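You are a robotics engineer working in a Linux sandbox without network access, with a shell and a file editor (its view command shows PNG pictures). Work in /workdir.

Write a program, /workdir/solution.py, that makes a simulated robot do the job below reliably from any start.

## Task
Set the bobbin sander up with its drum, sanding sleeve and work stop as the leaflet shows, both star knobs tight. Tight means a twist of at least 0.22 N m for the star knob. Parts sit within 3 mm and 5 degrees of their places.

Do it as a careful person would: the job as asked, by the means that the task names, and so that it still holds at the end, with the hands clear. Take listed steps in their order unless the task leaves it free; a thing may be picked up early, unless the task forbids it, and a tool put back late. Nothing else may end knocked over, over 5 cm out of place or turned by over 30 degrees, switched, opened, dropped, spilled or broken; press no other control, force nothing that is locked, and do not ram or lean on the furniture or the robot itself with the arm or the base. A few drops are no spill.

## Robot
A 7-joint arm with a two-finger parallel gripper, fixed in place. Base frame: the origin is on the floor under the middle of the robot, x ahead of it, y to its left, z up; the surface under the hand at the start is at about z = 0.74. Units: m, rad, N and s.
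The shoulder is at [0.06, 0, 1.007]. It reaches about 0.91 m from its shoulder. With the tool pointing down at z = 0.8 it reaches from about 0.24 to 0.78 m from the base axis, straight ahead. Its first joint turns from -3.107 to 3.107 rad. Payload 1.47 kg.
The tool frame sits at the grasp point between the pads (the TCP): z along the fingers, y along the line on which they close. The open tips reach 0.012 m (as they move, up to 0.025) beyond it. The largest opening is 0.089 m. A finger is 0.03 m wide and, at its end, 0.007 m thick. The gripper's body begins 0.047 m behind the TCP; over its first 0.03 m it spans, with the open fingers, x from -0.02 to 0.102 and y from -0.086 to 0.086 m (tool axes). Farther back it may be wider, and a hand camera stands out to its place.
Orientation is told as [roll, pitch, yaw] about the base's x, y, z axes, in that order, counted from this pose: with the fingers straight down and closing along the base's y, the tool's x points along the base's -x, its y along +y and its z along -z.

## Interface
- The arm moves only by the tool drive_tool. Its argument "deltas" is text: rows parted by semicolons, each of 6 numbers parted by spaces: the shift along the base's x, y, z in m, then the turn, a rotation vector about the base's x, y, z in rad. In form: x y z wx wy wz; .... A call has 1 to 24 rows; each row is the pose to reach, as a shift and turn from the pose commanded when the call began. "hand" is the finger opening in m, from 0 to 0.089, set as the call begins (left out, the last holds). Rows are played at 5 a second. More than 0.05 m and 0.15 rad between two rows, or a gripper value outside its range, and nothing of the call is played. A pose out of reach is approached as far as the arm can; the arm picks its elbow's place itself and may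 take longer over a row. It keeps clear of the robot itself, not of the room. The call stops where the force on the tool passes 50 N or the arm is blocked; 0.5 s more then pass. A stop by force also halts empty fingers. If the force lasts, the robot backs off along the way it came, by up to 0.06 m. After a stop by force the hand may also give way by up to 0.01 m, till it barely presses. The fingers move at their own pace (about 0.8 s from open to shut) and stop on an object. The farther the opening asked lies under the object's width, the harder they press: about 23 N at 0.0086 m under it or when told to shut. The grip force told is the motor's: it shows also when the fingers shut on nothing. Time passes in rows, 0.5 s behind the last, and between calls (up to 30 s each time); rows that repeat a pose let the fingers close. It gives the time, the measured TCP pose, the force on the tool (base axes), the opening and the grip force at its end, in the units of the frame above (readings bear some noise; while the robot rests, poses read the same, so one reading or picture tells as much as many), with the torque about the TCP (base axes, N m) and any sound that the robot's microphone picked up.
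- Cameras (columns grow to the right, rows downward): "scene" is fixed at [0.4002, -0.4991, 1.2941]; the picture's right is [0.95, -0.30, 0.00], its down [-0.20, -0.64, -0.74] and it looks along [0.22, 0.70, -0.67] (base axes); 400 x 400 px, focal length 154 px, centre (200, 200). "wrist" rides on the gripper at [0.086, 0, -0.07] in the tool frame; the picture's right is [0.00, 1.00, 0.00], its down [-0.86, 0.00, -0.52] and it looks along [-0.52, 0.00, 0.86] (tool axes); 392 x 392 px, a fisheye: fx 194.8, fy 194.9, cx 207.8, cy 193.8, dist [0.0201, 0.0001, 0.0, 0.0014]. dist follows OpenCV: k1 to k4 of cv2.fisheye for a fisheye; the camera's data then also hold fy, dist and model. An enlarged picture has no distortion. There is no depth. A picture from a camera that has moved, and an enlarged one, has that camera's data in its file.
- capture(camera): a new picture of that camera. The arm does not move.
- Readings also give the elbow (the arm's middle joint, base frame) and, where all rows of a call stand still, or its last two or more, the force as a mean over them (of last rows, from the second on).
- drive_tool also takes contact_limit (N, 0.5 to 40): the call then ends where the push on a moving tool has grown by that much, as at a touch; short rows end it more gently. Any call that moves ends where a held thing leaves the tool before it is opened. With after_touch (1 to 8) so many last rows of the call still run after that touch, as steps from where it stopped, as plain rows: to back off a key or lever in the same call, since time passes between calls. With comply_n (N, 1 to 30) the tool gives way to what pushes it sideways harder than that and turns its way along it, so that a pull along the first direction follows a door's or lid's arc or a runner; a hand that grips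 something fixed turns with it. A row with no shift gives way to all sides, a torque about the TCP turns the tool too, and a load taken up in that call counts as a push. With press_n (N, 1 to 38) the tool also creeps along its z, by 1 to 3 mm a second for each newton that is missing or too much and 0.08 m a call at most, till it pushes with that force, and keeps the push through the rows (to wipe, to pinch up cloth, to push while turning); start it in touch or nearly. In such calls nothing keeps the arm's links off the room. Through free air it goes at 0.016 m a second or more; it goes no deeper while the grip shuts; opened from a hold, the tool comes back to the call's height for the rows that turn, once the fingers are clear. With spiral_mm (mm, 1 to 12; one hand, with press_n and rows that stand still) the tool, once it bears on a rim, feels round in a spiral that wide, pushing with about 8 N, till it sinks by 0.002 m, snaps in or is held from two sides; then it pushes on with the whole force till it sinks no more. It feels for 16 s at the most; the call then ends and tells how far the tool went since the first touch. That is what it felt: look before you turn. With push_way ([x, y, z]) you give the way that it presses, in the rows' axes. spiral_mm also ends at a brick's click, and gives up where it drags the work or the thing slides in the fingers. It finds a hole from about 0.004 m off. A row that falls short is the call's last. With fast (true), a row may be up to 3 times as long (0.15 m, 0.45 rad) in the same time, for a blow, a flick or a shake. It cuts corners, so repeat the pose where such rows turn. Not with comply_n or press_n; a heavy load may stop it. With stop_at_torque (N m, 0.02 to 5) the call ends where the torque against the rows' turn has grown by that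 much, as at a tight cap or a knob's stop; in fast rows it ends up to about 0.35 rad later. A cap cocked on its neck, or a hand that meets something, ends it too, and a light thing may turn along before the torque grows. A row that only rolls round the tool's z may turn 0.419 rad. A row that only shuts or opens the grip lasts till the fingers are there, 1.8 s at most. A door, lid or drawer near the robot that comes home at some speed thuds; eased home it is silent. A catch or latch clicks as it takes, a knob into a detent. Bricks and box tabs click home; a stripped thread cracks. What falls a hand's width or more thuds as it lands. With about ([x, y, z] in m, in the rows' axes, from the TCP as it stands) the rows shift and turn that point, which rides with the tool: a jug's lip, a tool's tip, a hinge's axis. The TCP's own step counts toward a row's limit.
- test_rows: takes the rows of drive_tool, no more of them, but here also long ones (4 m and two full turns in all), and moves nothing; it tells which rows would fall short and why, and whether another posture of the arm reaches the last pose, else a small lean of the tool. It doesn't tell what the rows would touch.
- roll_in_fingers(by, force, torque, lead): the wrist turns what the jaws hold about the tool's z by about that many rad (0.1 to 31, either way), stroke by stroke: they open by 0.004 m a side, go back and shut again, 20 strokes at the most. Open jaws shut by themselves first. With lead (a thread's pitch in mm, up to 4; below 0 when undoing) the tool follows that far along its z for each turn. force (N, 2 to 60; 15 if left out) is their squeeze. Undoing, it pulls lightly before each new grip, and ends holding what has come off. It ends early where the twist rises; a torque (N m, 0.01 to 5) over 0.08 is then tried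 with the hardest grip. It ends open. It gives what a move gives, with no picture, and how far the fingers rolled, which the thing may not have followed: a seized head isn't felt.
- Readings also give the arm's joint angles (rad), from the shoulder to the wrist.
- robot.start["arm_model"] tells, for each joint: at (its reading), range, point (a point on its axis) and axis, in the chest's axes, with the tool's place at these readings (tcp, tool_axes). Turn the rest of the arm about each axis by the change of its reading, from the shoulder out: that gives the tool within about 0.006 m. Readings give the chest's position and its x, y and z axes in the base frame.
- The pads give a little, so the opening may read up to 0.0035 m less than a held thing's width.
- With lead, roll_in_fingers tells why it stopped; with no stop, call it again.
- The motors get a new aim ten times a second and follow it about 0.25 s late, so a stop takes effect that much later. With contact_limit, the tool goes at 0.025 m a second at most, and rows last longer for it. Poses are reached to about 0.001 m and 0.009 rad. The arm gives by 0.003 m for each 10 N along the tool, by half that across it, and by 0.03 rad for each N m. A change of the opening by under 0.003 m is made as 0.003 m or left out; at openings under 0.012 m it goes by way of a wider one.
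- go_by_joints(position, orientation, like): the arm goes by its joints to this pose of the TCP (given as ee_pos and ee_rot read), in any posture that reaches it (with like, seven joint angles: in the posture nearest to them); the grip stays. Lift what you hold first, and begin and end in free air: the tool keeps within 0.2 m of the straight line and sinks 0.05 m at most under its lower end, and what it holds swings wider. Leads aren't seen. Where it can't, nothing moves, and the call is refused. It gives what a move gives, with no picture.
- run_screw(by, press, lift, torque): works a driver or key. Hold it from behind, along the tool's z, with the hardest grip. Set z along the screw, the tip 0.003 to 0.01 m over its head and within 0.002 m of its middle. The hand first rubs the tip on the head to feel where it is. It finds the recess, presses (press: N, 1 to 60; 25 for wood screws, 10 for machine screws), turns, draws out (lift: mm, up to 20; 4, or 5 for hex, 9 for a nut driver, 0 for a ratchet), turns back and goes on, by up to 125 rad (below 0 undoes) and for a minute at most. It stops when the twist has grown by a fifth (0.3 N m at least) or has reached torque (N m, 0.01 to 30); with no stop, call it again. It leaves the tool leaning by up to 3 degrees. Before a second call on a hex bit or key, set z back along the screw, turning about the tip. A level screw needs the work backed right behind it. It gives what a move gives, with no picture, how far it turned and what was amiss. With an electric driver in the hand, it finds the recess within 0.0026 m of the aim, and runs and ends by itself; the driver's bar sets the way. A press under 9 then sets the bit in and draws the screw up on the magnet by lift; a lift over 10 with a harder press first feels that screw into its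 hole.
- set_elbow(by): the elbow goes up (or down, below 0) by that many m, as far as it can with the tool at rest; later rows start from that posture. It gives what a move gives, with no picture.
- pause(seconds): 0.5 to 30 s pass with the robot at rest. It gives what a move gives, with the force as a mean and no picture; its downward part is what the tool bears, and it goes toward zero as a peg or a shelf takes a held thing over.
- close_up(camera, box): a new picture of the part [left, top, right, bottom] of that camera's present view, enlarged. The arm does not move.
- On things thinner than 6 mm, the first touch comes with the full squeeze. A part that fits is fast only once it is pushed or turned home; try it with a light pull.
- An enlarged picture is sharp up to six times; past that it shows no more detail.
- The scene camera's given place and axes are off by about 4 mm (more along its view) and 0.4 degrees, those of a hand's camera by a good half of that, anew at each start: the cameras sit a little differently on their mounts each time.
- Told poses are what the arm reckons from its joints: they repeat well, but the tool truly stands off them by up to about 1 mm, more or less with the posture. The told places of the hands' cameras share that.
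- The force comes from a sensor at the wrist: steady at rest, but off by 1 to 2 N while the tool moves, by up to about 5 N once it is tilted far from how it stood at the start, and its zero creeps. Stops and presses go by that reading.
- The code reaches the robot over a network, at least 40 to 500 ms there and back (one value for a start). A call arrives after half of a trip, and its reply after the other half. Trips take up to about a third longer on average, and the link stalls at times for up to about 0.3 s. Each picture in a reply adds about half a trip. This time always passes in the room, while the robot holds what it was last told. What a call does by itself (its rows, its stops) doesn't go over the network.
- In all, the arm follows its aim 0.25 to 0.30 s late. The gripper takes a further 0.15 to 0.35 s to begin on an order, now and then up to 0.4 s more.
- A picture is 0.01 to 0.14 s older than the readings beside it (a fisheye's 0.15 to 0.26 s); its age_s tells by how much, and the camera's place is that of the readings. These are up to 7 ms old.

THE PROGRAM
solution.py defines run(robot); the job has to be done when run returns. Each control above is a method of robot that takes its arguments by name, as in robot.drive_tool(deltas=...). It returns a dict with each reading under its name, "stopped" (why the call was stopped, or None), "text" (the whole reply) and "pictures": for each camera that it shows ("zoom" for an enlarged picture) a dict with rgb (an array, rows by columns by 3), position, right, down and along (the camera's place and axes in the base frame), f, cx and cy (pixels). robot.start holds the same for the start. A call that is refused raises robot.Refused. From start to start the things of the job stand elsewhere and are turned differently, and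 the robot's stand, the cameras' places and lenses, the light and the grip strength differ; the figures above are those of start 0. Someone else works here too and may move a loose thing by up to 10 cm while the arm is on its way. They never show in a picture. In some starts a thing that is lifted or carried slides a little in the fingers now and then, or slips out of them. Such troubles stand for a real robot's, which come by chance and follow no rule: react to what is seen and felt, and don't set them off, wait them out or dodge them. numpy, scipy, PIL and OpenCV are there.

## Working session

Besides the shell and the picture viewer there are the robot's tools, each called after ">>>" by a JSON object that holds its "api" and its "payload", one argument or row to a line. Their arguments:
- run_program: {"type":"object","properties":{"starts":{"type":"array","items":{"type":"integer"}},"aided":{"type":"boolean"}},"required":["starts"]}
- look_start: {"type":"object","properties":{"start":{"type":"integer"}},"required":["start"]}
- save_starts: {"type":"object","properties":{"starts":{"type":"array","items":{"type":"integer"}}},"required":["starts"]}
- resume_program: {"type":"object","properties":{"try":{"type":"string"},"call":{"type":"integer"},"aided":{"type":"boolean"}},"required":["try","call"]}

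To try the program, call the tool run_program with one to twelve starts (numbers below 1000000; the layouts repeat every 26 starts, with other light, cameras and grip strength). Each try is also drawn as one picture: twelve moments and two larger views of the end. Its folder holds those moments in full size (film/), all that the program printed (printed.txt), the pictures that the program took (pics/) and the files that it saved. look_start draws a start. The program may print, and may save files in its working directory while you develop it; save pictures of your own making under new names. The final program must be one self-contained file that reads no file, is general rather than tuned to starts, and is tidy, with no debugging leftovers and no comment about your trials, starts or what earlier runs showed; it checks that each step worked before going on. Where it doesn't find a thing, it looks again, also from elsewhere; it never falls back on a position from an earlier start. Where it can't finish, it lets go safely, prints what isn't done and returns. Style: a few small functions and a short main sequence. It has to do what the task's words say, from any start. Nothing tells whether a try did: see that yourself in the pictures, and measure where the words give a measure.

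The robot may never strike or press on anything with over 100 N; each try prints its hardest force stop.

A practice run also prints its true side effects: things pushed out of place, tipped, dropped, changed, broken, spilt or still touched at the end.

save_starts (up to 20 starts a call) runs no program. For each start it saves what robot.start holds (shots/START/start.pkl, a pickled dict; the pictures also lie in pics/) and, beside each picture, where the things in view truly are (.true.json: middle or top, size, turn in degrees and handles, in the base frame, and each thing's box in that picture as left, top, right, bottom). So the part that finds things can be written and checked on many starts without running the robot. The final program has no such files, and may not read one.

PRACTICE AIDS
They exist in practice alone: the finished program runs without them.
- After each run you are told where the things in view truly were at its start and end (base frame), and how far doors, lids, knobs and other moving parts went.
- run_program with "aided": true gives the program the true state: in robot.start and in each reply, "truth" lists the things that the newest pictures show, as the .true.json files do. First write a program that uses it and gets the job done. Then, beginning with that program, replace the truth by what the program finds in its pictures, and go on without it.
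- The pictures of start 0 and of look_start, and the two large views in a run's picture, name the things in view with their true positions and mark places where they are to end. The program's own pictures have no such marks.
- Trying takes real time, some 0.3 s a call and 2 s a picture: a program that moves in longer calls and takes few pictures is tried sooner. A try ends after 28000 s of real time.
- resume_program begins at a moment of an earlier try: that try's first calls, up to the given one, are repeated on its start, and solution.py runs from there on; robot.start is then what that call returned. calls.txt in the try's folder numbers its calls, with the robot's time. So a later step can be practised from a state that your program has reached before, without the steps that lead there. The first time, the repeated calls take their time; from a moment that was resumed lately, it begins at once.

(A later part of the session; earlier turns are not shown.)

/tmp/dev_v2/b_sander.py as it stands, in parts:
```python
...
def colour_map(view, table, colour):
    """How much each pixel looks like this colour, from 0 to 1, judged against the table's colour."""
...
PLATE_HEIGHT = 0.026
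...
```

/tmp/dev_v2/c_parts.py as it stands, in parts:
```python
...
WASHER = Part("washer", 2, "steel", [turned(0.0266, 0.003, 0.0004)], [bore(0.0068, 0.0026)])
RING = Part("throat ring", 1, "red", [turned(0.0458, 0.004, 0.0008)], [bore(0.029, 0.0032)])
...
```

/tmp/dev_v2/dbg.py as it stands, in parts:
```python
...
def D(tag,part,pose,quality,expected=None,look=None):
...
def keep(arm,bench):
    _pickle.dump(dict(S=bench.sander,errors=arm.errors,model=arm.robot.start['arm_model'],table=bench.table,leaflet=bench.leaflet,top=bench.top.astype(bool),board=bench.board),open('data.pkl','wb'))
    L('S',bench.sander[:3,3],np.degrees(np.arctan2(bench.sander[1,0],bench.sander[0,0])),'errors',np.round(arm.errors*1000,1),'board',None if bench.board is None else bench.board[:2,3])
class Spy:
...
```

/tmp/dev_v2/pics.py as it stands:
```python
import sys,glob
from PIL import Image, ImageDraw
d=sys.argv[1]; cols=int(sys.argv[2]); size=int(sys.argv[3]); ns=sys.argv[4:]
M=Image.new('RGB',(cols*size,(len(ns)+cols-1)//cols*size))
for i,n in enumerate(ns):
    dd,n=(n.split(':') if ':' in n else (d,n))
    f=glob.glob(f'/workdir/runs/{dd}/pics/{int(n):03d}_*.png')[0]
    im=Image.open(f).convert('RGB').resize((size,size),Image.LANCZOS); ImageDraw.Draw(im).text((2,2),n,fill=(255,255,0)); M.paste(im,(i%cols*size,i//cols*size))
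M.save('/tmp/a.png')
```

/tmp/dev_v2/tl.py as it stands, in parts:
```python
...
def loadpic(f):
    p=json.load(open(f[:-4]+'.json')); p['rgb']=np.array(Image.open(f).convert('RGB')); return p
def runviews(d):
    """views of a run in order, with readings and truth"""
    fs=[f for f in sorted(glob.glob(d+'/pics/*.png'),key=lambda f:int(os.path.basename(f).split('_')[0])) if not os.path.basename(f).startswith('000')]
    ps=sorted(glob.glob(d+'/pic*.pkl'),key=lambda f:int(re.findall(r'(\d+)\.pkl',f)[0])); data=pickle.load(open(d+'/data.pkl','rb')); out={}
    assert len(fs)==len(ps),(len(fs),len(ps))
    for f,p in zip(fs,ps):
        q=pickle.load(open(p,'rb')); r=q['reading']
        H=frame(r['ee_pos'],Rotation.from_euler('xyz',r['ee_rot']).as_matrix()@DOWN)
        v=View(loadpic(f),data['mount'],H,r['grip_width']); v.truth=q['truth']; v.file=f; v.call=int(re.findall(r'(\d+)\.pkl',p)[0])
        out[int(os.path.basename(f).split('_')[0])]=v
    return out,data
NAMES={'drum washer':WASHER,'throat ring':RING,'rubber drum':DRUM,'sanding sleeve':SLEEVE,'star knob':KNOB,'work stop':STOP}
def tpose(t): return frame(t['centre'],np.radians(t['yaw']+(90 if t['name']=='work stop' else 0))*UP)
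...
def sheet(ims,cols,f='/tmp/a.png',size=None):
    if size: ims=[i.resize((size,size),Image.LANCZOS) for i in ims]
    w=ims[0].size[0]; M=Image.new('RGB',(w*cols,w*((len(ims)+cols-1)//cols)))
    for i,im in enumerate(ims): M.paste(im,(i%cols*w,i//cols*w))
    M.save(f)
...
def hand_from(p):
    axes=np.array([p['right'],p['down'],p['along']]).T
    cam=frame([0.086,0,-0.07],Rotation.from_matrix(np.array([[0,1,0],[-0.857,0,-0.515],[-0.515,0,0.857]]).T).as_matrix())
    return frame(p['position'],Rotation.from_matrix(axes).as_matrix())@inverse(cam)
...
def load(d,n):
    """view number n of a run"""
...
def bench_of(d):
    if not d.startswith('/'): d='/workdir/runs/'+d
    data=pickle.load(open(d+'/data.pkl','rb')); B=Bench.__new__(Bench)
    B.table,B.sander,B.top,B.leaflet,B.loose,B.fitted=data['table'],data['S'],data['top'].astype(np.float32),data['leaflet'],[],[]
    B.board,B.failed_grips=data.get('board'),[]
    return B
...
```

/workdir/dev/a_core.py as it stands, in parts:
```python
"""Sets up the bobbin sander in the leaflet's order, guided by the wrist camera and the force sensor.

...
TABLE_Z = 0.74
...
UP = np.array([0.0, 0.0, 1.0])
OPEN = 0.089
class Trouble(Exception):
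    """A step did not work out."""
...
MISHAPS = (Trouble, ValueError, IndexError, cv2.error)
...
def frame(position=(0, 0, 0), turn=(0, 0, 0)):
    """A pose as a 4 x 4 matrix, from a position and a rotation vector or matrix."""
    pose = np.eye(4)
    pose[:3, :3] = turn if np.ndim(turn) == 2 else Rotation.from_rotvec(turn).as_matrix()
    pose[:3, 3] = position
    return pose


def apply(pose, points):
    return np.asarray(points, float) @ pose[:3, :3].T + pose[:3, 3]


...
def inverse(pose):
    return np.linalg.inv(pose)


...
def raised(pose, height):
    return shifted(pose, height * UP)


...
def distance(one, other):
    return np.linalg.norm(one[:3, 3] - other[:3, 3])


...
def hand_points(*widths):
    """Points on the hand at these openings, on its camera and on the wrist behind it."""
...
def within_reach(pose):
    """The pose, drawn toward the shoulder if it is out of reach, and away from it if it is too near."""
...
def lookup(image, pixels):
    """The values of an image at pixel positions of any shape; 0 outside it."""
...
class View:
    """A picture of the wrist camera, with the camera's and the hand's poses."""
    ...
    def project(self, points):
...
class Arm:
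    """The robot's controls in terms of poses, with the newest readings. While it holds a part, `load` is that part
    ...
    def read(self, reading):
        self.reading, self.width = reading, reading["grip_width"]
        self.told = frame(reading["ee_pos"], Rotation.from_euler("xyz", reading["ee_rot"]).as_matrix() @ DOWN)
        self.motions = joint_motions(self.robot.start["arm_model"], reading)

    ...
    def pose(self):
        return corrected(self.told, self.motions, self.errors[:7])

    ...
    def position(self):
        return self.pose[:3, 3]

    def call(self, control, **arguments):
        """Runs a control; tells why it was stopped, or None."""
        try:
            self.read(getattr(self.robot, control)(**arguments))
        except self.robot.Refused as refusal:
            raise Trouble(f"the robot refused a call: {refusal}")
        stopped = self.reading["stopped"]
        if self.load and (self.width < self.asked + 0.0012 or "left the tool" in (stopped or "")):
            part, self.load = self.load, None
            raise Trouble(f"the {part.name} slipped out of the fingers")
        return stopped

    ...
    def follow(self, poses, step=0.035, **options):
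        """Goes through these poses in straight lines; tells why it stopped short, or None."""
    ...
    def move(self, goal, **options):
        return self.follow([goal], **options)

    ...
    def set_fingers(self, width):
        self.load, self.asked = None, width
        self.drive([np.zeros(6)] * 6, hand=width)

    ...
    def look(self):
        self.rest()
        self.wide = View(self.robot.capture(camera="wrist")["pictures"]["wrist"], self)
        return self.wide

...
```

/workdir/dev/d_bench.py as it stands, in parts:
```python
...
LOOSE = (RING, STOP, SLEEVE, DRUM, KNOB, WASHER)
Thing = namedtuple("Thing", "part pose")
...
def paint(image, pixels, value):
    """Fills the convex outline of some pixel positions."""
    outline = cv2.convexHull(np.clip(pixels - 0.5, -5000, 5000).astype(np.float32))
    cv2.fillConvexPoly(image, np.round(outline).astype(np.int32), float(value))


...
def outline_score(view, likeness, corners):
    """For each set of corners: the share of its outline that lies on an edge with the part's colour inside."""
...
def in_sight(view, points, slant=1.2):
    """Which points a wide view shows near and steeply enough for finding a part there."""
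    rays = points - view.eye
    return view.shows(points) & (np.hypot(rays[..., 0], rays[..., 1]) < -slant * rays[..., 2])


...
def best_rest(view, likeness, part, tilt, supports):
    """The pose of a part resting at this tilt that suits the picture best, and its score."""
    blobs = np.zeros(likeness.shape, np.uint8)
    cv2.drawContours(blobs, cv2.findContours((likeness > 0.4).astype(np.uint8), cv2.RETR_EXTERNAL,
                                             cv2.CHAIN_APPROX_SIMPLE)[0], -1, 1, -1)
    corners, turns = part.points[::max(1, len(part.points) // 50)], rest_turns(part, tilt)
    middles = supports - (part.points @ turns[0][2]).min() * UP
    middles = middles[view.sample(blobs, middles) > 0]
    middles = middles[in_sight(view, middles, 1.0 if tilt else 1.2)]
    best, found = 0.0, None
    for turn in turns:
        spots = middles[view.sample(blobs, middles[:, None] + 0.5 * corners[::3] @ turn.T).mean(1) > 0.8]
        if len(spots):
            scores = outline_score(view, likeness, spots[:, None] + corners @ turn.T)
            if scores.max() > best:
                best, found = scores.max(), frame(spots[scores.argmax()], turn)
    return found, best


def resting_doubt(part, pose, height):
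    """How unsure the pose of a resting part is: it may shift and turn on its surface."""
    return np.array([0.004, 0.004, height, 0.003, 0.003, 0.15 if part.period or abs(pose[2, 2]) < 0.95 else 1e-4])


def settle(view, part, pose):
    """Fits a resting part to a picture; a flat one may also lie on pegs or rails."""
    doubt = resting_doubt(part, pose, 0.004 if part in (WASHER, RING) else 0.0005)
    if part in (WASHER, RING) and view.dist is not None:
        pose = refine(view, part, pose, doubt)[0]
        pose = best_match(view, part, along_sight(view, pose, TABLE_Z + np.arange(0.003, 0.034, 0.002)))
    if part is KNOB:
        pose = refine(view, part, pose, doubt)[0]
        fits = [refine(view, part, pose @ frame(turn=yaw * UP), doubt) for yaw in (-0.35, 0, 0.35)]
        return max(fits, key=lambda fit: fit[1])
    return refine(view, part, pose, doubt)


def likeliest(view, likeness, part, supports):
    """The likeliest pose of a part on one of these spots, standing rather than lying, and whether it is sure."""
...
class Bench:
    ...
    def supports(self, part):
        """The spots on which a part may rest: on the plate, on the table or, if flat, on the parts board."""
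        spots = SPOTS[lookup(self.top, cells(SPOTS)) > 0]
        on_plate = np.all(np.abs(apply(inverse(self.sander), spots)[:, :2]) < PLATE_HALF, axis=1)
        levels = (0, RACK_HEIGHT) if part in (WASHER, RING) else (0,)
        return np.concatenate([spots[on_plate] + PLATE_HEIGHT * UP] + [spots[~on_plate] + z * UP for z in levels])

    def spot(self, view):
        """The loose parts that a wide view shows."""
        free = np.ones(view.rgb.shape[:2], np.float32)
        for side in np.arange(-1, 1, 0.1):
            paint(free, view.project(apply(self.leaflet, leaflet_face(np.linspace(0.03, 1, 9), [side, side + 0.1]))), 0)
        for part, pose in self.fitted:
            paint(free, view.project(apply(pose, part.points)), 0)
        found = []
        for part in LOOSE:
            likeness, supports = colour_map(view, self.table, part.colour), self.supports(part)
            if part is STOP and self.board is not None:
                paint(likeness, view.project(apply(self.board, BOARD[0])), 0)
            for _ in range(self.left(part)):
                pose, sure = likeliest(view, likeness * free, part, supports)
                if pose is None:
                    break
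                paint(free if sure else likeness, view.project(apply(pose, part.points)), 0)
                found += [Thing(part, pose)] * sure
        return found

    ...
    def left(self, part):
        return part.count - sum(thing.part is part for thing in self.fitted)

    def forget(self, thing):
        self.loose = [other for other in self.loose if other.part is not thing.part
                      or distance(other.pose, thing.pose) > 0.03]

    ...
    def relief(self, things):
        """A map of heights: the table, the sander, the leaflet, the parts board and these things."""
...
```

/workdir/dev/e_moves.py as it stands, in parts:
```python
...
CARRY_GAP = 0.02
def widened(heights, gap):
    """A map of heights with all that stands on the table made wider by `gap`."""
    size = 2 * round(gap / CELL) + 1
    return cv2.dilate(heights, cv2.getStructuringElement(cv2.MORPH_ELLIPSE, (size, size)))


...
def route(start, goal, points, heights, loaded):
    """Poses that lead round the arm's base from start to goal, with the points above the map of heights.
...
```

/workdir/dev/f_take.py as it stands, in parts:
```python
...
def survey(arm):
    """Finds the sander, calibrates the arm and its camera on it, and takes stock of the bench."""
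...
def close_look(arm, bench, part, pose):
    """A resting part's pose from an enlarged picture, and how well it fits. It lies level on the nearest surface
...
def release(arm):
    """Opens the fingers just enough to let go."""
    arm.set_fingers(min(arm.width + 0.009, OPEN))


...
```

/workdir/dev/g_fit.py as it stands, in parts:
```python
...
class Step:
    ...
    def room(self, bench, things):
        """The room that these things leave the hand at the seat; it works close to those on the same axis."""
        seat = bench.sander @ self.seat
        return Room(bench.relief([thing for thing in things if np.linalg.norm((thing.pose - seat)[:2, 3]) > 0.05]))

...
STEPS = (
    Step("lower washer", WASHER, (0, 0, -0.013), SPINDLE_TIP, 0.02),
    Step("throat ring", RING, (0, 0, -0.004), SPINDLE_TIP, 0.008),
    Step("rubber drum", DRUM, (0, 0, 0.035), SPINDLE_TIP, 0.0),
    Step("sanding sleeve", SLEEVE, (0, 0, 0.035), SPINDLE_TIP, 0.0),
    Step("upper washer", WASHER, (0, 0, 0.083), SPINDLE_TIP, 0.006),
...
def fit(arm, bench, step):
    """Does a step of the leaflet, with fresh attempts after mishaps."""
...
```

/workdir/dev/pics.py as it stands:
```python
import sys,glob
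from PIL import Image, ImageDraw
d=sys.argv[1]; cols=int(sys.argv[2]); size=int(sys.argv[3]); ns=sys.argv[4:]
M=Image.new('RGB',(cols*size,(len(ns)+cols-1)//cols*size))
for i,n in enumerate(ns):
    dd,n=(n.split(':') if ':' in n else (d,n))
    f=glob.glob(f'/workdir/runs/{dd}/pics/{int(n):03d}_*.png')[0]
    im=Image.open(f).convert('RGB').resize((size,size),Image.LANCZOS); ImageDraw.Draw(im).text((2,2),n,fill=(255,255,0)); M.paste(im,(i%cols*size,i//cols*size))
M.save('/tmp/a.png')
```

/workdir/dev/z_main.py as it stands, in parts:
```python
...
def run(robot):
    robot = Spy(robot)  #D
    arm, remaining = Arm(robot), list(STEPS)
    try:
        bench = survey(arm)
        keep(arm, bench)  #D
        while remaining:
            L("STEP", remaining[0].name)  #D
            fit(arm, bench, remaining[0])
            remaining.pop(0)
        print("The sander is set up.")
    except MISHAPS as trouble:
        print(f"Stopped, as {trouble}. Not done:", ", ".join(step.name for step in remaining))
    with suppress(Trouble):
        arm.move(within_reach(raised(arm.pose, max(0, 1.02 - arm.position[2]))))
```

```bash
cd /workdir; cat >> dev/tl.py <<'E'
def final_view(run,n,B,errors,width=0.0887):
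    """picture n of a run of the tidy program, with the camera's mount from `errors`"""
    import types
    f=glob.glob(f'/workdir/runs/{run}/pics/{n:03d}_*.png')[0]; p=loadpic(f)
    arm=types.SimpleNamespace(told=hand_from(p) if p.get('model') else hand_from(loadpic(glob.glob(f'/workdir/runs/{run}/pics/{n-1:03d}_*.png')[0])),motions=np.zeros((7,6)),width=width,errors=errors)
    return View(p,arm)
E
cat > /tmp/t3.py <<'E'
exec(open('/workdir/dev/tl.py').read())
def L(*a): print(*a)
np.set_printoptions(precision=4,suppress=True)
B=bench_of('052_start49'); err=pickle.load(open('/workdir/runs/052_start49/data.pkl','rb'))['errors']
B.fitted=[Thing(s.part,B.sander@s.seat) for s in STEPS[:4]]
ims=[]
for n in (253,259,262,275,337):
    v=final_view('051_start49',n,B,err); print(n)
    like=colour_map(v,B.table,'steel')
    print(best_rest(v,like,WASHER,0,B.supports(WASHER))[1], 'true:',settle(v,WASHER,frame((0.531,0.073,0.769)))[1], outline_score(v,like,(WASHER.points[::5]+(0.531,0.073,0.769))[None]))
    print([(t.part.name,t.pose[:3,3]) for t in B.spot(v) if t.part is WASHER])
    px=v.project([[0.531+0.015,0.073,0.772],[0.531,0.073+0.035,0.766]]); c=lookup(v.rgb,px); print(c,B.table, np.log(c/B.table+0.03))
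    ims.append(Image.fromarray((like*255).astype(np.uint8)).convert('RGB'))
sheet(ims,5,size=300)
E
python3 /tmp/t3.py
```

```text
253
0.7370932245652863 true: 0.4899713695049286 [0.3092]
    spot work stop [ 0.7217 -0.2297  0.751 ] 1.0 0.68 0.9
    spot star knob [ 0.592  -0.1172  0.7535] 1.0 0.95 1.0
    spot star knob [ 0.5416 -0.2811  0.7535] 1.0 0.95 1.0
[]
[[117.4688 116.9375 117.4688]
 [127.     131.2266 137.6484]] [182.625  181.7812 165.3438] [[-0.3957 -0.3956 -0.3005]
 [-0.321  -0.2852 -0.1479]]
259
0.6785431126608172 true: 1.0 [0.587]
    spot star knob [ 0.5913 -0.1179  0.7535] 1.0 0.99 0.95
    spot washer [0.5331 0.0643 0.7549] 1.0 0.62 1.0
[('washer', array([0.5331, 0.0643, 0.7549]))]
[[251.1113 255.     254.4551]
 [165.8574 185.0449 207.8574]] [182.625  181.7812 165.3438] [[ 0.34    0.3596  0.4504]
 [-0.0638  0.0468  0.2524]]
262
0.4986439286357741 true: 0.7334086894989014 [0.4411]
    spot star knob [ 0.5906 -0.1185  0.7535] 1.0 0.9 0.92
[]
[[ 96.458   99.9795 104.458 ]
 [127.6426 134.3301 145.0664]] [182.625  181.7812 165.3438] [[-0.5831 -0.5447 -0.4128]
 [-0.3162 -0.2627 -0.0972]]
275
0.473017599072631 true: 0.7323524951934814 [0.4464]
    spot star knob [ 0.5909 -0.1183  0.7535] 1.0 0.87 0.97
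    spot star knob [0.5421 0.0726 0.7795] 1.0 0.53 0.32
[]
[[ 86.9229  90.4521  95.8896]
 [116.8281 122.6641 132.7656]] [182.625  181.7812 165.3438] [[-0.6813 -0.6394 -0.4944]
 [-0.4009 -0.3499 -0.1828]]
337
0.5497055601591837 true: 0.6965470314025879 [0.3265]
    spot star knob [ 0.5911 -0.1178  0.7535] 1.0 0.84 0.95
[]
[[143.4375 150.7188 160.2812]
 [129.8887 139.8125 152.0674]] [182.625  181.7812 165.3438] [[-0.2041 -0.1518 -0.0006]
 [-0.2994 -0.2242 -0.0516]]
```

```bash
cd /workdir; for f in dev/ex7.py dev/ex10.py dev/ex11.py dev/ex12.py; do echo "## $f"; cat $f | cut -c1-200; done; ls runs | sed 's/_start.*//' | uniq -c | tr '\n' ' '; df -h /workdir | tail -1; du -sh runs
```

```text
## dev/ex7.py
def restore(robot, run_name, done):
    robot = Spy(robot); arm = Arm(robot)
    data=_pickle.load(open('/workdir/runs/'+run_name+'/data.pkl','rb')); B=Bench.__new__(Bench)
    B.table,B.sander,B.top,B.leaflet,B.loose=data['table'],data['S'],data['top'].astype(np.float32),data['leaflet'],[]
    B.board,B.failed_grips=data.get('board'),[]
    B.fitted=[Thing(s.part,B.sander@s.seat) for s in STEPS[:done]]
    arm.mount=data['mount']; keep(arm,B)
    return arm,B
def ring_truth(arm):
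    arm.look(); return [(t['centre'],t['tilt']) for t in _ST['truth'] if t['name']=='throat ring']
def run(robot):
    exec(open('/workdir/dev/params.txt').read(),globals())
    arm,bench=restore(robot,RUN,1)
    seat=sander_in(arm.look(),bench.sander)@STEPS[1].seat
    view=arm.zoom(apply(seat,np.r_[RING.points,1.5*RING.points]))
    pose,q=leaning([view],RING,seat)
    high=np.arctan2(-pose[1,2],-pose[0,2])
    print('tilt',np.degrees(np.arccos(pose[2,2])),'high side',np.degrees(high),q,ring_truth(arm))
    out=np.array([np.cos(high),np.sin(high),0])
    b=bearing(seat[:3,3]); facing=b+min((wrap(high+s*np.pi/2-b) for s in (-1,1)),key=abs)
    def tool(r,z):
        h=hand_pose((0,0,0),facing,0.8); h[:3,3]=seat[:3,3]+r*out+(0.004+z)*UP-apply(h,pad_point(0,0.8,1e-5)); return h
    travel(arm,bench,tool(0.04,0.11)); arm.set_fingers(0.0)
    if MODE=='press':
        arm.move(tool(0.039,0.015))
        for f in (4,8,12):
            arm.move(tool(0.039,-0.008),step=0.003,contact_limit=f)
            print(f,(arm.position[2]-tool(0.039,0)[2,3])*1000,arm.force,ring_truth(arm))
    else:
        arm.follow([tool(0.058,0.05),tool(0.058,0.003)],contact_limit=4)
        for r in (0.054,0.052,0.050):
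            arm.move(tool(r,0.003),step=0.002,contact_limit=6); print(r,arm.force,ring_truth(arm))
    arm.move(raised(arm.pose,0.1))
## dev/ex10.py
def run(robot):
    rng=np.random.default_rng(int(abs(robot.start['ee_pos'][0]*1e4+robot.start['ee_pos'][1]*1e7)))
    robot = Spy(robot); arm=Arm(robot)
    out=open('osc.txt','w')
    b=-0.05
    arm.go_home(b)
    arm.set_fingers(0.038)
    while arm.reading['t']<520:
        r=rng.uniform(0.53,0.565); z=0.932+(r-0.551)*1.3+rng.uniform(-0.005,0.015); lean=0.7+(r-0.551)*2.7+rng.uniform(-0.06,0.1)
        facing=rng.uniform(-0.06,0.06); roll=rng.uniform(-0.01,0.01)
        pose=arm_pose(r,b,z,facing,lean,roll); first=arm_pose(r,b,z,0,lean)
        try:
            arm.call("go_by_joints", position=first[:3, 3].tolist(), like=[b, 0, 0, 2.5, 0, -0.1, 0],
                  orientation=Rotation.from_matrix(first[:3, :3] @ DOWN).as_euler("xyz").tolist())
            s=arm.move(pose,contact_limit=10)
            ds=[]
            for k in range(3):
                arm.call('pause',seconds=1.0)
                ds.append(round(float(1000*distance(arm.pose,pose)),1))
            print(round(r,3),round(z,3),round(lean,3),round(facing,3),ds,np.round(arm.reading['joint angles'],2).tolist(),s,file=out,flush=True)
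            if max(ds)>5: arm.move(arm_pose(0.45,b,1.05,0,0.3))
        except Trouble as e:
            print('#',e,file=out,flush=True)
## dev/ex11.py
def run(robot):
    robot = Spy(robot)
    held='arm_model' not in robot.start or robot.start['grip_width']<0.05
    if 'arm_model' not in robot.start: robot.start=dict(robot.start,arm_model=_pickle.load(open('/workdir/runs/037_start1039/data.pkl','rb'))['model'])
    arm=Arm(robot)
    if held: arm.errors=_pickle.load(open('/workdir/runs/037_start1039/data.pkl','rb'))['errors']
    out=open('osc.txt','w')
    A=np.array([0.5546,-0.1624,0.9318,0.1039,0.7003,0.0062]); B=np.array([0.5466,0.0492,0.9318,-0.0532,0.7005,0.0062])
    if not held:
        arm.go_home(-0.6); arm.set_fingers(0.038)
    else:
        arm.move(raised(arm.pose,0.13),contact_limit=10)
    for off in (-0.6,0.0) if not held else (-0.6,):
        o=np.array([0,off,0,0,0,0])
        arm.follow([arm_pose(*(A+o+(A-B)*k)) for k in (1.5,1,0.5,0)],contact_limit=10)
        for t in np.linspace(A+o,B+o,8):
            pose=arm_pose(*t)
            s=arm.move(pose,contact_limit=10)
            ds=[]
            for k in range(4):
                arm.call('pause',seconds=0.8)
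                ds.append(round(float(1000*distance(arm.pose,pose)),1))
            print(np.round(t,3),ds,np.round(arm.reading['joint angles'],2).tolist(),s,file=out,flush=True)
## dev/ex12.py
def run(robot):
    rng=np.random.default_rng(5)
    robot = Spy(robot)
    data=_pickle.load(open('/workdir/runs/037_start1039/data.pkl','rb'))
    robot.start=dict(robot.start,arm_model=data['model'])
    arm=Arm(robot); arm.errors=data['errors']
    out=open('osc.txt','w')
    arm.move(raised(arm.pose,0.14),contact_limit=10)
    t0=arm.reading['t']
    while arm.reading['t']<t0+560:
        b=-0.6 if arm.reading['t']<t0+280 else -0.07
        r=rng.uniform(0.545,0.565); z=0.934+(r-0.551)*1.3+rng.uniform(-0.003,0.012); lean=0.7+(r-0.551)*2.7+rng.uniform(-0.04,0.06)
        facing=rng.uniform(-0.05,0.05); roll=rng.uniform(-0.01,0.01)
        pose=arm_pose(r,b,z,facing,lean,roll); first=arm_pose(r,b-0.03,z,0,lean)
        try:
            if b>-0.3 and bearing(arm.position)<-0.3: arm.move(first,contact_limit=10)
            arm.call("go_by_joints", position=first[:3, 3].tolist(), like=[b, 0, 0, 2.5, 0, -0.1, 0],
                  orientation=Rotation.from_matrix(first[:3, :3] @ DOWN).as_euler("xyz").tolist())
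            s=arm.move(pose,contact_limit=10)
            ds=[]
            for k in range(3):
                arm.call('pause',seconds=0.7)
                ds.append(round(float(1000*distance(arm.pose,pose)),1))
                if ds[-1]>8: break
            print(round(r,3),round(z,3),round(lean,3),round(facing,3),ds,np.round(arm.reading['joint angles'],2).tolist(),s,arm.width,file=out,flush=True)
            if max(ds)>5: arm.move(arm_pose(0.55,b,0.98,0.3,0.5))
        except Trouble as e:
            print('#',e,file=out,flush=True)
      1 002       1 003       1 004       1 005      12 006       1 007       2 008       2 009       1 010       1 011       1 012       1 013       4 014       4 015       4 016       1 017       1 018       1 019       8 020       1 021       1 022       1 023       1 024       1 025       1 026       1 027       8 028       6 029       6 030       4 031       8 037       1 038       6 039       1 040       1 041       3 042       1 043       1 044       1 045      12 046       2 047       1 048       1 049       1 050      12 051       1 052 /dev/vda        252G  5.7G   76G   7% /
4.1G	runs
```

```bash
cd /workdir; python3 dev/pics.py 051_start46 4 390 187 188 197 198 208 209 218 219
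```

```text
(no output)
```

View /tmp/a.png

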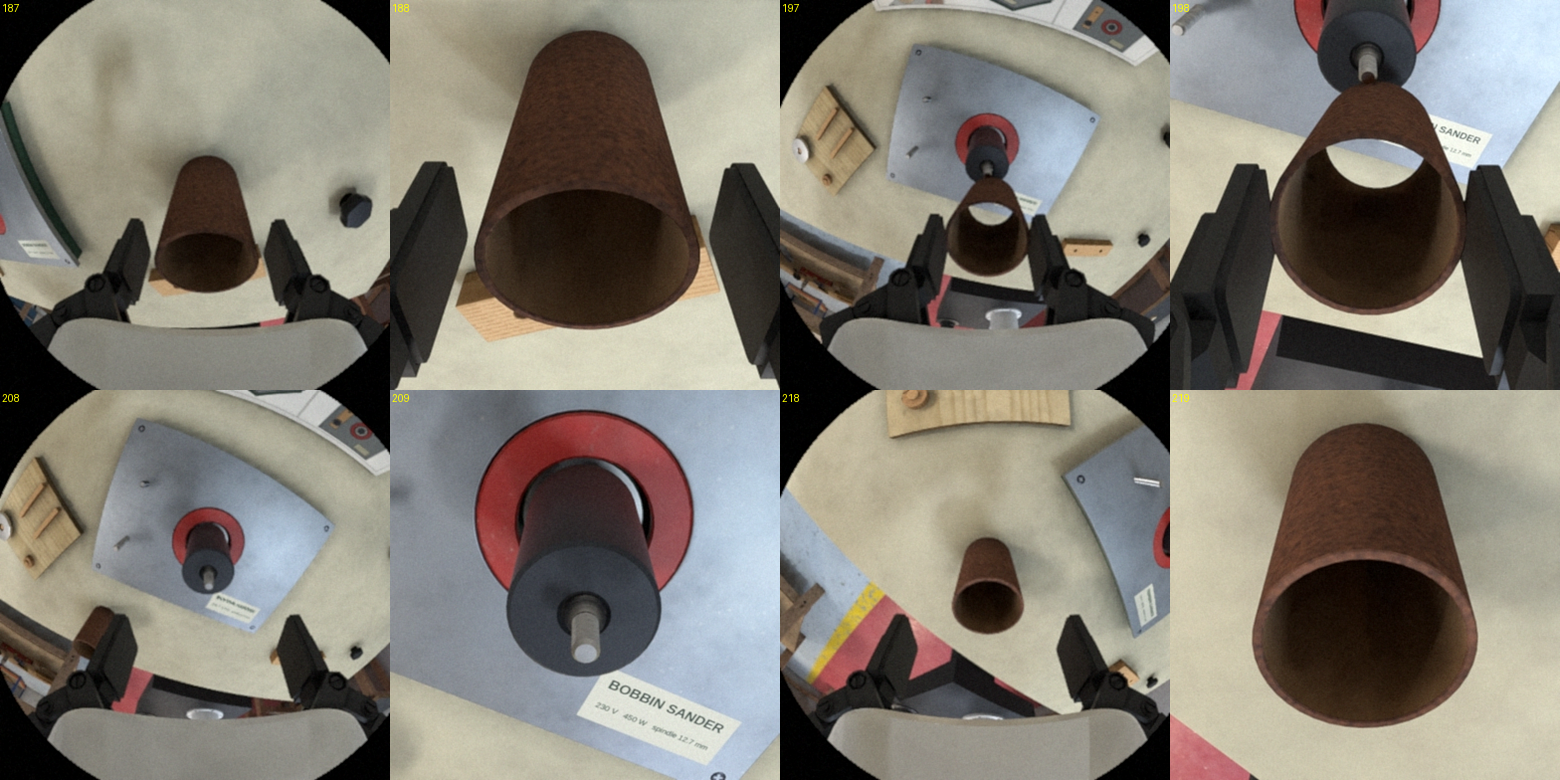

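```bash
cd /workdir; git status >/dev/null 2>&1; grep -n "def outline_score" -A14 dev/d_bench.py; grep -n "def approach" -A18 dev/f_take.py; grep -n "def zoom" -A8 dev/a_core.py; for d in runs/*/; do [ -f $d/data.pkl ] && echo -n "$(basename $d):$(ls $d | grep -c '^pic.*pkl') "; done
```

```text
79:def outline_score(view, likeness, corners):
80-    """For each set of corners: the share of its outline that lies on an edge with the part's colour inside."""
81-    outmost = (view.project(corners) @ circle(1, count=16)[:, :2].T).argmax(1)
82-    starts = np.take_along_axis(corners, outmost[..., None], 1)
83-    marks = view.project(np.linspace(starts, np.roll(starts, -1, 1), 7, axis=2)[:, :, 1::2])
84-    sides = marks[:, :, -1] - marks[:, :, 0]
85-    lengths = np.linalg.norm(sides, axis=-1) + 1e-9
86-    stride = np.maximum(1.5, 0.003 * view.focal[0] / np.linalg.norm(corners[:, 0] - view.eye, axis=1))
87-    normals = (sides[..., ::-1] * (1, -1) / lengths[..., None] * stride[:, None, None])[:, :, None]
88-    merit = lookup(likeness, marks - normals) * np.tanh(edge_strength(view.rgb, marks, normals, 1) / 0.12)
89-    merit *= 1 - 0.4 * lookup(likeness, marks + normals)
90-    return np.average(merit.mean(2), axis=1, weights=lengths)
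91-
92-
93-def in_sight(view, points, slant=1.2):
157:def approach(arm, bench, step):
158-    """Brings the open hand over a loose part and measures where the part lies."""
159-    part = step.part
160-    for _ in range(6):
161-        thing = find(arm, bench, part)
162-        travel(arm, bench, vantage(bench, thing, step))
163-        seen = [new for new in bench.update(arm.look()) if new.part is part and distance(new.pose, thing.pose) < 0.035]
164-        if seen:
165-            pose, quality = close_look(arm, bench, part, seen[0].pose)
166-            D("close", part, pose, quality)  #D
167-            if quality > 0.45:
168-                return Thing(part, pose)
169-        bench.forget(thing)
170-    raise Trouble(f"the {part.name} is not seen clearly")
171-
172-
173-def choose_drag(bench, thing):
174-    """The pose in which the shut fingers touch a part's top, and a short way that leads it to a better spot."""
175-    points, clearance = apply(thing.pose, thing.part.bulk), bench.clearance(bench.others(thing))
343:    def zoom(self, points):
344-        """An enlarged picture of what the last look showed around these points."""
345-        pixels = self.wide.project(points)
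346-        middle, half = (pixels.min(0) + pixels.max(0)) / 2, np.maximum(np.ptp(pixels, axis=0) / 2 + 4, 50)
347-        box = np.clip(np.r_[middle - half, middle + half], 0, len(self.wide.rgb))
348-        picture = self.robot.close_up(camera="wrist", box=[int(round(edge)) for edge in box])
349-        return View(picture["pictures"]["zoom"], self)
350-
351-
006_start0:0 006_start1:0 006_start10:0 006_start11:0 006_start2:0 006_start3:0 006_start4:0 006_start5:0 006_start6:0 006_start7:0 006_start8:0 006_start9:0 007_start0:87 008_start0:48 008_start1:47 009_start0:111 009_start1:62 014_start1:90 014_start2:66 014_start3:104 014_start4:68 015_start1:113 015_start2:81 015_start3:86 015_start4:126 016_start2:103 016_start3:103 016_start5:107 016_start6:153 017_start3:91 018_start3:6 019_start3:15 020_start10:157 020_start12:122 020_start13:102 020_start14:184 020_start15:104 020_start7:116 020_start8:112 020_start9:228 021_start9:54 022_start14:33 023_start14:91 024_start14:121 025_start14:123 026_start13:31 027_start13:42 028_start0:133 028_start11:158 028_start14:116 028_start16:112 028_start17:105 028_start18:107 028_start19:114 028_start9:118 031_start24:106 031_start26:104 031_start27:182 031_start31:100 037_start1015:132 037_start1031:109 037_start1039:231 037_start1081:108 037_start1085:133 037_start1093:107 037_start1094:118 037_start31:98 038_start1039:6 044_start1015:45 045_start1039:33 047_start36:189 047_start41:120 048_start36:126 049_start36:46 050_start36:50 052_start49:10 
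```

```bash
cd /workdir; cp -r dev /tmp/dev_v3; cat > /tmp/wtest.py <<'E'
import sys
src=open('/workdir/dev/tl.py').read().replace("/workdir/dev",sys.argv[1]); exec(src)
np.set_printoptions(precision=3,suppress=True)
LOG=[]
def L(*a): LOG.append(a)
LOOSE_ALL=LOOSE
res=dict(hit=0,miss=0,false=0,n=0)
for r in sys.argv[2:]:
    d='/workdir/runs/'+r; B=bench_of(r)
    for f in sorted(glob.glob(d+'/pic*.pkl')):
        n=int(re.findall(r'(\d+)\.pkl',f)[0])
        q=pickle.load(open(f,'rb'))
        if q['camera']!='wrist' or q['pic'].get('model')!='fisheye' or q['reading']['grip_width']<0.085 or n<28 or not q['truth']: continue
        v=load(r,n)
        B.fitted=[]; 
        last=-1
        for i,s in enumerate(STEPS):
            seat=B.sander@s.seat
            if any(NAMES.get(t['name']) is s.part and np.linalg.norm(t['centre']-seat[:3,3])<0.011 for t in v.truth): last=i
        B.fitted=[Thing(s.part,B.sander@s.seat) for s in STEPS[:last+1]]
        if last>=4: continue
        got=[t for t in B.spot(v) if t.part is WASHER]
        true=[t for t in v.truth if t['name']=='drum washer']
        res['n']+=1
        for g in got:
            e=min([np.linalg.norm(g.pose[:3,3]-t['centre']) for t in true]+[9])
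            if e>0.025: res['false']+=1; print('FALSE',r,n,g.pose[:3,3],'in sander',apply(inverse(B.sander),g.pose[:3,3]),last,[a[3:] for a in LOG if a[1]=='washer' and np.allclose(a[2],g.pose[:3,3])][-1:])
            else: res['hit']+=1
        for t in true:
            if in_sight(v,np.array(t['centre'])) and np.linalg.norm(np.array(t['centre'])[:2]-B.sander[:2,3])>0.02 and not any(np.linalg.norm(g.pose[:3,3]-t['centre'])<0.025 for g in got):
                res['miss']+=1; print('miss',r,n,t['centre'],t['tilt'],apply(inverse(B.sander),t['centre']))
        LOG.clear()
print(res)
E
python3 - <<'E'
def sub(f,a,b):
    s=open(f).read(); assert s.count(a)==1,(f,a,s.count(a)); open(f,'w').write(s.replace(a,b))
sub('dev/d_bench.py','''def outline_score(view, likeness, corners):
    """For each set of corners: the share of its outline that lies on an edge with the part's colour inside."""
''','''def on_plate(points):
    """Which of these middles of flat parts lie as high as on the sander's plate."""
    return points[..., 2] > TABLE_Z + PLATE_HEIGHT + 0.002


def outline_score(view, likeness, corners, camouflaged):
    """For each set of corners: the share of its outline that lies on an edge with the part's colour inside and,
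    unless it is camouflaged, with another colour outside."""
''')
sub('dev/d_bench.py','''    merit *= 1 - 0.4 * lookup(likeness, marks + normals)
''','''    merit *= 1 - 0.4 * lookup(likeness, marks + normals) * ~camouflaged[:, None, None]
''')
sub('dev/d_bench.py','''spots[:, None] + corners @ turn.T)
''','''spots[:, None] + corners @ turn.T, on_plate(spots) & (part is WASHER))
''')
sub('dev/d_bench.py','''    doubt = resting_doubt(part, pose, 0.004 if part in (WASHER, RING) else 0.0005)
    if part in (WASHER, RING) and view.dist is not None:
''','''    racked = part in (WASHER, RING) and not (view.dist is not None and on_plate(pose[:3, 3]))
    doubt = resting_doubt(part, pose, 0.004 if racked else 0.0005)
    if racked and view.dist is not None:
''')
sub('dev/d_bench.py','''        on_plate = np.all(''','''        under_plate = np.all(''')
sub('dev/d_bench.py','''        return np.concatenate([spots[on_plate] + PLATE_HEIGHT * UP] + [spots[~on_plate] + z * UP for z in levels])''',
'''        return np.concatenate([spots[under_plate] + PLATE_HEIGHT * UP] + [spots[~under_plate] + z * UP for z in levels])''')
E
R="037_start1015 037_start1031 037_start1039 037_start1081 037_start1085 037_start1093 037_start1094 037_start31 047_start36 047_start41 031_start24 031_start26 031_start27 031_start31 028_start0 028_start11"
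time python3 /tmp/wtest.py /tmp/dev_v3 $R > /tmp/w_old.txt; time python3 /tmp/wtest.py /workdir/dev $R > /tmp/w_new.txt; cat /tmp/w_old.txt | cut -c1-200; echo; cat /tmp/w_new.txt | cut -c1-200; python3 /tmp/t3.py 2>&1 | tail -3
```

```text
Still running in the background as job /tmp/bash_jobs.1000/8af021470eeb (pid 13158).
real	5m16.719s
user	5m33.361s
sys	0m36.793s
```

```bash
cd /workdir; cat > dev/ex14.py <<'E'
# practice only: lets go of parts at a random point of their carry, to exercise the recovery
exec(open('/workdir/dev/params.txt').read(),globals())
_put_on=put_on; _dropped=set(); _rng=[None]
def put_on(arm,bench,step):
    choice = step.release(bench, step.room(bench, bench.loose + bench.fitted), arm.hold)
    if choice is not None and step.name not in _dropped:
        _dropped.add(step.name)
        if _rng[0].random()<CHANCE and STEPS.index(step) in WHICH:
            goal=within_reach(raised(bench.sander @ choice[3] @ arm.hold, step.entry + CARRY_GAP))
            heights = widened(bench.relief(bench.loose + bench.fitted), 0.016) + CARRY_GAP
            points = np.r_[hand_points(arm.width), apply(inverse(arm.hold), arm.load.bulk)]
            poses=route(arm.pose, goal, points, heights, True) + [goal]
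            run_=np.cumsum([distance(a,b) for a,b in zip([arm.pose]+poses,poses)])
            k=int(np.searchsorted(run_,_rng[0].random()*run_[-1]))
            arm.follow(poses[:k+1],contact_limit=10)
            L('    DROP',step.name,'at',(arm.pose@inverse(arm.hold))[:3,3],'of',k,len(poses))
            arm.set_fingers(min(arm.width+0.008,OPEN))
            raise Trouble(f'the {step.name} was let go in practice')
    _put_on(arm,bench,step)
def run(robot):
    _rng[0]=np.random.default_rng(SEED+int(abs(robot.start['ee_pos'][0]*1e4+robot.start['ee_pos'][1]*1e7)))
    robot = Spy(robot)
    arm, remaining = Arm(robot), list(STEPS)
    try:
        bench = survey(arm)
        keep(arm, bench)
        while remaining:
            L("STEP", remaining[0].name)
            fit(arm, bench, remaining[0])
            keep(arm, bench)
            remaining.pop(0)
        print("The sander is set up.")
    except MISHAPS as trouble:
        print(f"Stopped, as {trouble}. Not done:", ", ".join(step.name for step in remaining))
    with suppress(Trouble):
        arm.move(within_reach(raised(arm.pose, max(0, 1.02 - arm.position[2]))))
E
```

```text
(no output)
```

```bash
cat /tmp/bash_jobs.1000/8af021470eeb/stdout /tmp/bash_jobs.1000/8af021470eeb/stderr
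```

```text
FALSE 037_start1015 34 [0.179 0.606 0.745] in sander [-0.101  0.341 -0.021] -1 [(np.float64(1.0), np.float64(0.82), 0.88)]
FALSE 037_start1015 34 [0.255 0.555 0.743] in sander [-0.083  0.251 -0.023] -1 [(np.float64(1.0), np.float64(0.62), 0.69)]
miss 037_start1015 34 [0.192, 0.592, 0.765] 0 [-0.101  0.322 -0.001]
miss 037_start1015 34 [0.265, 0.542, 0.765] 0 [-0.085  0.235 -0.001]
FALSE 037_start1031 30 [0.187 0.487 0.743] in sander [-0.178  0.201 -0.023] -1 [(np.float64(1.0), np.float64(0.57), 0.62)]
miss 037_start1031 30 [0.207, 0.47, 0.765] 0 [-0.177  0.175 -0.001]
miss 037_start1031 40 [0.138, 0.524, 0.765] 0 [-0.187  0.262 -0.001]
FALSE 037_start1039 34 [0.504 0.312 0.745] in sander [-0.102  0.353 -0.021] -1 [(np.float64(1.0), np.float64(0.79), 0.79)]
miss 037_start1039 34 [0.507, 0.294, 0.765] 0 [-0.099  0.335 -0.001]
miss 037_start1039 34 [0.474, 0.212, 0.765] 0 [-0.132  0.253 -0.001]
miss 037_start1081 31 [0.198, 0.585, 0.765] 0 [-0.151  0.213 -0.001]
FALSE 037_start1081 35 [0.121 0.661 0.743] in sander [-0.152  0.322 -0.023] -1 [(np.float64(1.0), np.float64(0.63), 0.68)]
miss 037_start1081 35 [0.136, 0.648, 0.765] 0 [-0.151  0.302 -0.001]
miss 037_start1085 39 [0.139, 0.61, 0.765] 0 [-0.125  0.321 -0.001]
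miss 037_start1085 43 [0.139, 0.61, 0.765] 0 [-0.125  0.321 -0.001]
FALSE 037_start1093 35 [0.255 0.555 0.743] in sander [-0.082  0.251 -0.023] -1 [(np.float64(1.0), np.float64(0.68), 0.67)]
miss 037_start1093 35 [0.265, 0.542, 0.765] 0 [-0.084  0.235 -0.001]
FALSE 037_start1094 30 [0.489 0.242 0.747] in sander [-0.116  0.232 -0.019] -1 [(np.float64(1.0), np.float64(0.6), 0.67)]
miss 037_start1094 30 [0.49, 0.22, 0.765] 0 [-0.115  0.21  -0.001]
miss 037_start1094 37 [0.482, 0.308, 0.765] 0 [-0.123  0.298 -0.001]
FALSE 037_start31 34 [0.536 0.338 0.745] in sander [-0.069  0.277 -0.021] -1 [(np.float64(1.0), np.float64(0.9), 0.89)]
miss 037_start31 34 [0.538, 0.323, 0.765] 0 [-0.067  0.262 -0.001]
FALSE 047_start36 33 [0.105 0.617 0.745] in sander [-0.146  0.253 -0.021] -1 [(np.float64(1.0), np.float64(0.93), 0.89)]
FALSE 047_start36 33 [0.031 0.676 0.743] in sander [-0.155  0.346 -0.023] -1 [(np.float64(1.0), np.float64(0.87), 0.78)]
miss 047_start36 33 [0.048, 0.662, 0.765] 0 [-0.154  0.325 -0.001]
miss 047_start36 33 [0.117, 0.607, 0.765] 0 [-0.144  0.237 -0.001]
miss 047_start36 344 [0.035, 0.619, 0.752] 20 [-0.193  0.303 -0.014]
FALSE 047_start41 30 [0.181 0.604 0.743] in sander [-0.15   0.239 -0.023] -1 [(np.float64(1.0), np.float64(0.7), 0.86)]
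miss 047_start41 30 [0.198, 0.585, 0.765] 0 [-0.152  0.213 -0.001]
FALSE 028_start0 35 [0.468 0.418 0.745] in sander [-0.087  0.308 -0.021] -1 [(np.float64(1.0), np.float64(0.97), 0.97)]
miss 028_start0 35 [0.473, 0.403, 0.765] 0 [-0.081  0.293 -0.001]
{'hit': 132, 'miss': 19, 'false': 12, 'n': 307}

miss 037_start1015 30 [0.265, 0.542, 0.765] 0 [-0.085  0.235 -0.001]
FALSE 037_start1015 34 [0.179 0.606 0.745] in sander [-0.101  0.341 -0.021] -1 [(np.float64(1.0), np.float64(0.82), 0.88)]
miss 037_start1015 34 [0.192, 0.592, 0.765] 0 [-0.101  0.322 -0.001]
miss 037_start1015 34 [0.265, 0.542, 0.765] 0 [-0.085  0.235 -0.001]
miss 037_start1031 30 [0.207, 0.47, 0.765] 0 [-0.177  0.175 -0.001]
FALSE 037_start1031 36 [0.444 0.363 0.769] in sander [-0.085 -0.068  0.003] -1 [(np.float64(1.0), np.float64(0.69), 0.49)]
miss 037_start1031 36 [0.138, 0.524, 0.765] 0 [-0.187  0.262 -0.001]
FALSE 037_start1031 40 [0.442 0.362 0.769] in sander [-0.087 -0.067  0.003] -1 [(np.float64(1.0), np.float64(0.81), 0.46)]
miss 037_start1031 40 [0.138, 0.524, 0.765] 0 [-0.187  0.262 -0.001]
FALSE 037_start1039 34 [0.504 0.312 0.745] in sander [-0.102  0.353 -0.021] -1 [(np.float64(1.0), np.float64(0.79), 0.79)]
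miss 037_start1039 34 [0.507, 0.294, 0.765] 0 [-0.099  0.335 -0.001]
miss 037_start1039 34 [0.474, 0.212, 0.765] 0 [-0.132  0.253 -0.001]
miss 037_start1081 31 [0.198, 0.585, 0.765] 0 [-0.151  0.213 -0.001]
FALSE 037_start1081 35 [0.121 0.661 0.743] in sander [-0.152  0.322 -0.023] -1 [(np.float64(1.0), np.float64(0.63), 0.68)]
miss 037_start1081 35 [0.136, 0.648, 0.765] 0 [-0.151  0.302 -0.001]
miss 037_start1081 39 [0.198, 0.585, 0.765] 0 [-0.151  0.213 -0.001]
miss 037_start1085 35 [0.221, 0.577, 0.765] 0 [-0.09   0.24  -0.001]
miss 037_start1085 39 [0.139, 0.61, 0.765] 0 [-0.125  0.321 -0.001]
miss 037_start1085 43 [0.139, 0.61, 0.765] 0 [-0.125  0.321 -0.001]
FALSE 037_start1093 35 [0.255 0.555 0.743] in sander [-0.082  0.251 -0.023] -1 [(np.float64(1.0), np.float64(0.68), 0.67)]
miss 037_start1093 35 [0.265, 0.542, 0.765] 0 [-0.084  0.235 -0.001]
FALSE 037_start1094 30 [0.489 0.242 0.747] in sander [-0.116  0.232 -0.019] -1 [(np.float64(1.0), np.float64(0.6), 0.67)]
miss 037_start1094 30 [0.49, 0.22, 0.765] 0 [-0.115  0.21  -0.001]
miss 037_start1094 37 [0.482, 0.308, 0.765] 0 [-0.123  0.298 -0.001]
FALSE 037_start31 34 [0.536 0.338 0.745] in sander [-0.069  0.277 -0.021] -1 [(np.float64(1.0), np.float64(0.9), 0.89)]
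miss 037_start31 34 [0.538, 0.323, 0.765] 0 [-0.067  0.262 -0.001]
FALSE 047_start36 30 [0.376 0.431 0.769] in sander [-0.085 -0.071  0.003] -1 [(np.float64(1.0), np.float64(0.68), 0.47)]
FALSE 047_start36 33 [0.105 0.617 0.745] in sander [-0.146  0.253 -0.021] -1 [(np.float64(1.0), np.float64(0.93), 0.89)]
FALSE 047_start36 33 [0.031 0.676 0.743] in sander [-0.155  0.346 -0.023] -1 [(np.float64(1.0), np.float64(0.87), 0.78)]
miss 047_start36 33 [0.048, 0.662, 0.765] 0 [-0.154  0.325 -0.001]
miss 047_start36 33 [0.117, 0.607, 0.765] 0 [-0.144  0.237 -0.001]
miss 047_start36 344 [0.035, 0.619, 0.752] 20 [-0.193  0.303 -0.014]
FALSE 047_start41 30 [0.181 0.604 0.743] in sander [-0.15   0.239 -0.023] -1 [(np.float64(1.0), np.float64(0.7), 0.86)]
miss 047_start41 30 [0.198, 0.585, 0.765] 0 [-0.152  0.213 -0.001]
miss 031_start24 38 [0.463, 0.494, 0.765] 0 [-0.092  0.283 -0.001]
FALSE 031_start27 31 [0.499 0.308 0.769] in sander [-0.085 -0.096  0.003] -1 [(np.float64(1.0), np.float64(0.7), 0.48)]
FALSE 028_start0 35 [0.468 0.418 0.745] in sander [-0.087  0.308 -0.021] -1 [(np.float64(1.0), np.float64(0.97), 0.97)]
miss 028_start0 35 [0.473, 0.403, 0.765] 0 [-0.081  0.293 -0.001]
{'hit': 127, 'miss': 24, 'false': 14, 'n': 307}
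    print(best_rest(v,like,WASHER,0,B.supports(WASHER))[1], 'true:',settle(v,WASHER,frame((0.531,0.073,0.769)))[1], outline_score(v,like,(WASHER.points[::5]+(0.531,0.073,0.769))[None]))
                                                                                                                    ~~~~~~~~~~~~~^^^^^^^^^^^^^^^^^^^^^^^^^^^^^^^^^^^^^^^^^^^^^^^^^^^^^^^
TypeError: outline_score() missing 1 required positional argument: 'camouflaged'

real	5m16.719s
user	5m33.361s
sys	0m36.793s

real	5m20.643s
user	5m40.503s
sys	0m34.476s
```

```bash
cd /workdir; python3 - <<'E'
def sub(f,a,b):
    s=open(f).read(); assert s.count(a)==1,(f,a,s.count(a)); open(f,'w').write(s.replace(a,b))
sub('dev/d_bench.py','''def outline_score(view, likeness, corners, camouflaged):
    """For each set of corners: the share of its outline that lies on an edge with the part's colour inside and,
    unless it is camouflaged, with another colour outside."""
''','''def outline_score(view, likeness, corners, camouflaged):
    """For each set of corners: the share of its outline that lies on an edge with the part's colour inside and
    another outside; the latter counts less where it is camouflaged, as steel is on the plate."""
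''')
sub('dev/d_bench.py','''    merit *= 1 - 0.4 * lookup(likeness, marks + normals) * ~camouflaged[:, None, None]
''','''    merit *= 1 - lookup(likeness, marks + normals) * np.where(camouflaged, 0.25, 0.4)[:, None, None]
''')
sub('dev/d_bench.py','''            for _ in range(self.left(part)):
                pose, sure = likeliest(view, likeness * free, part, supports)
                if pose is None:
                    break
                paint(free if sure else likeness, view.project(apply(pose, part.points)), 0)
                found += [Thing(part, pose)] * sure
''','''            missing, doubtful = self.left(part), 0
            while missing and doubtful < (3 if part is WASHER else 2):
                pose, sure = likeliest(view, likeness * free, part, supports)
                if pose is None:
                    break
                paint(free if sure else likeness, view.project(apply(pose, part.points)), 0)
                found += [Thing(part, pose)] * sure
                missing, doubtful = missing - sure, doubtful + (not sure)
''')
sub('dev/f_take.py','''        if seen:
            pose, quality = close_look(arm, bench, part, seen[0].pose)
            D("close", part, pose, quality)  #D
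            if quality > 0.45:
                return Thing(part, pose)
        bench.forget(thing)
''','''        pose, quality = close_look(arm, bench, part, (seen[0] if seen else thing).pose)
        D("close" if seen else "unseen", part, pose, quality)  #D
        if quality > (0.45 if seen else 0.7):
            return Thing(part, pose)
        bench.forget(thing)
''')
sub('dev/a_core.py','''    def call(self, control, **arguments):
        """Runs a control; tells why it was stopped, or None."""
        try:
            self.read(getattr(self.robot, control)(**arguments))
        except self.robot.Refused as refusal:
            raise Trouble(f"the robot refused a call: {refusal}")
''','''    def ask(self, control, **arguments):
        try:
            return getattr(self.robot, control)(**arguments)
        except self.robot.Refused as refusal:
            raise Trouble(f"the robot refused a call: {refusal}")

    def call(self, control, **arguments):
        """Runs a control that gives readings; tells why it was stopped, or None."""
        self.read(self.ask(control, **arguments))
''')
sub('dev/a_core.py','self.robot.capture(camera="wrist")','self.ask("capture", camera="wrist")')
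sub('dev/a_core.py','self.robot.close_up(camera="wrist", box','self.ask("close_up", camera="wrist", box')
E
sed -i "s/, outline_score(v,like.*$/)/" /tmp/t3.py; python3 /tmp/t3.py 2>&1 | grep -v '^ *\[\[\|^ \[' 
R="037_start1015 037_start1031 037_start1039 037_start1081 037_start1085 037_start1093 037_start1094 037_start31 047_start36 047_start41 031_start24 031_start26 031_start27 031_start31 028_start0 028_start11"
timeout 560 python3 /tmp/wtest.py /workdir/dev $R > /tmp/w_new.txt; diff /tmp/w_old.txt /tmp/w_new.txt | cut -c1-200
```

```text
253
0.7942584206998248 true: 0.3955848515033722
    spot work stop [ 0.7217 -0.2297  0.751 ] 1.0 0.68 0.9
    spot star knob [ 0.592  -0.1172  0.7535] 1.0 0.95 1.0
    spot star knob [ 0.5416 -0.2811  0.7535] 1.0 0.95 1.0
    spot washer [0.5919 0.1752 0.769 ] 1.0 0.55 0.39
    spot washer [ 0.5217 -0.0358  0.769 ] 1.0 0.5 0.44
[]
259
0.756244374266407 true: 1.0
    spot star knob [ 0.5913 -0.1179  0.7535] 1.0 0.99 0.95
    spot washer [0.5319 0.071  0.769 ] 1.0 0.75 0.98
[('washer', array([0.5319, 0.071 , 0.769 ]))]
262
0.5389478478891658 true: 0.5339949131011963
    spot star knob [ 0.5906 -0.1185  0.7535] 1.0 0.9 0.92
    spot washer [0.5312 0.0742 0.769 ] 1.0 0.52 0.54
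[]
275
0.5348538495438225 true: 0.6066933274269104
    spot star knob [ 0.5909 -0.1183  0.7535] 1.0 0.87 0.97
    spot star knob [0.5421 0.0726 0.7795] 1.0 0.53 0.32
    spot washer [0.5313 0.0739 0.7691] 1.0 0.53 0.58
    spot washer [0.5193 0.0043 0.769 ] 1.0 0.51 0.17
[]
337
0.5992876575497456 true: 0.6848934292793274
    spot star knob [ 0.5911 -0.1178  0.7535] 1.0 0.84 0.95
    spot washer [0.5263 0.0777 0.769 ] 1.0 0.54 0.36
    spot washer [ 0.5193 -0.0081  0.769 ] 1.0 0.51 0.3
[]
```

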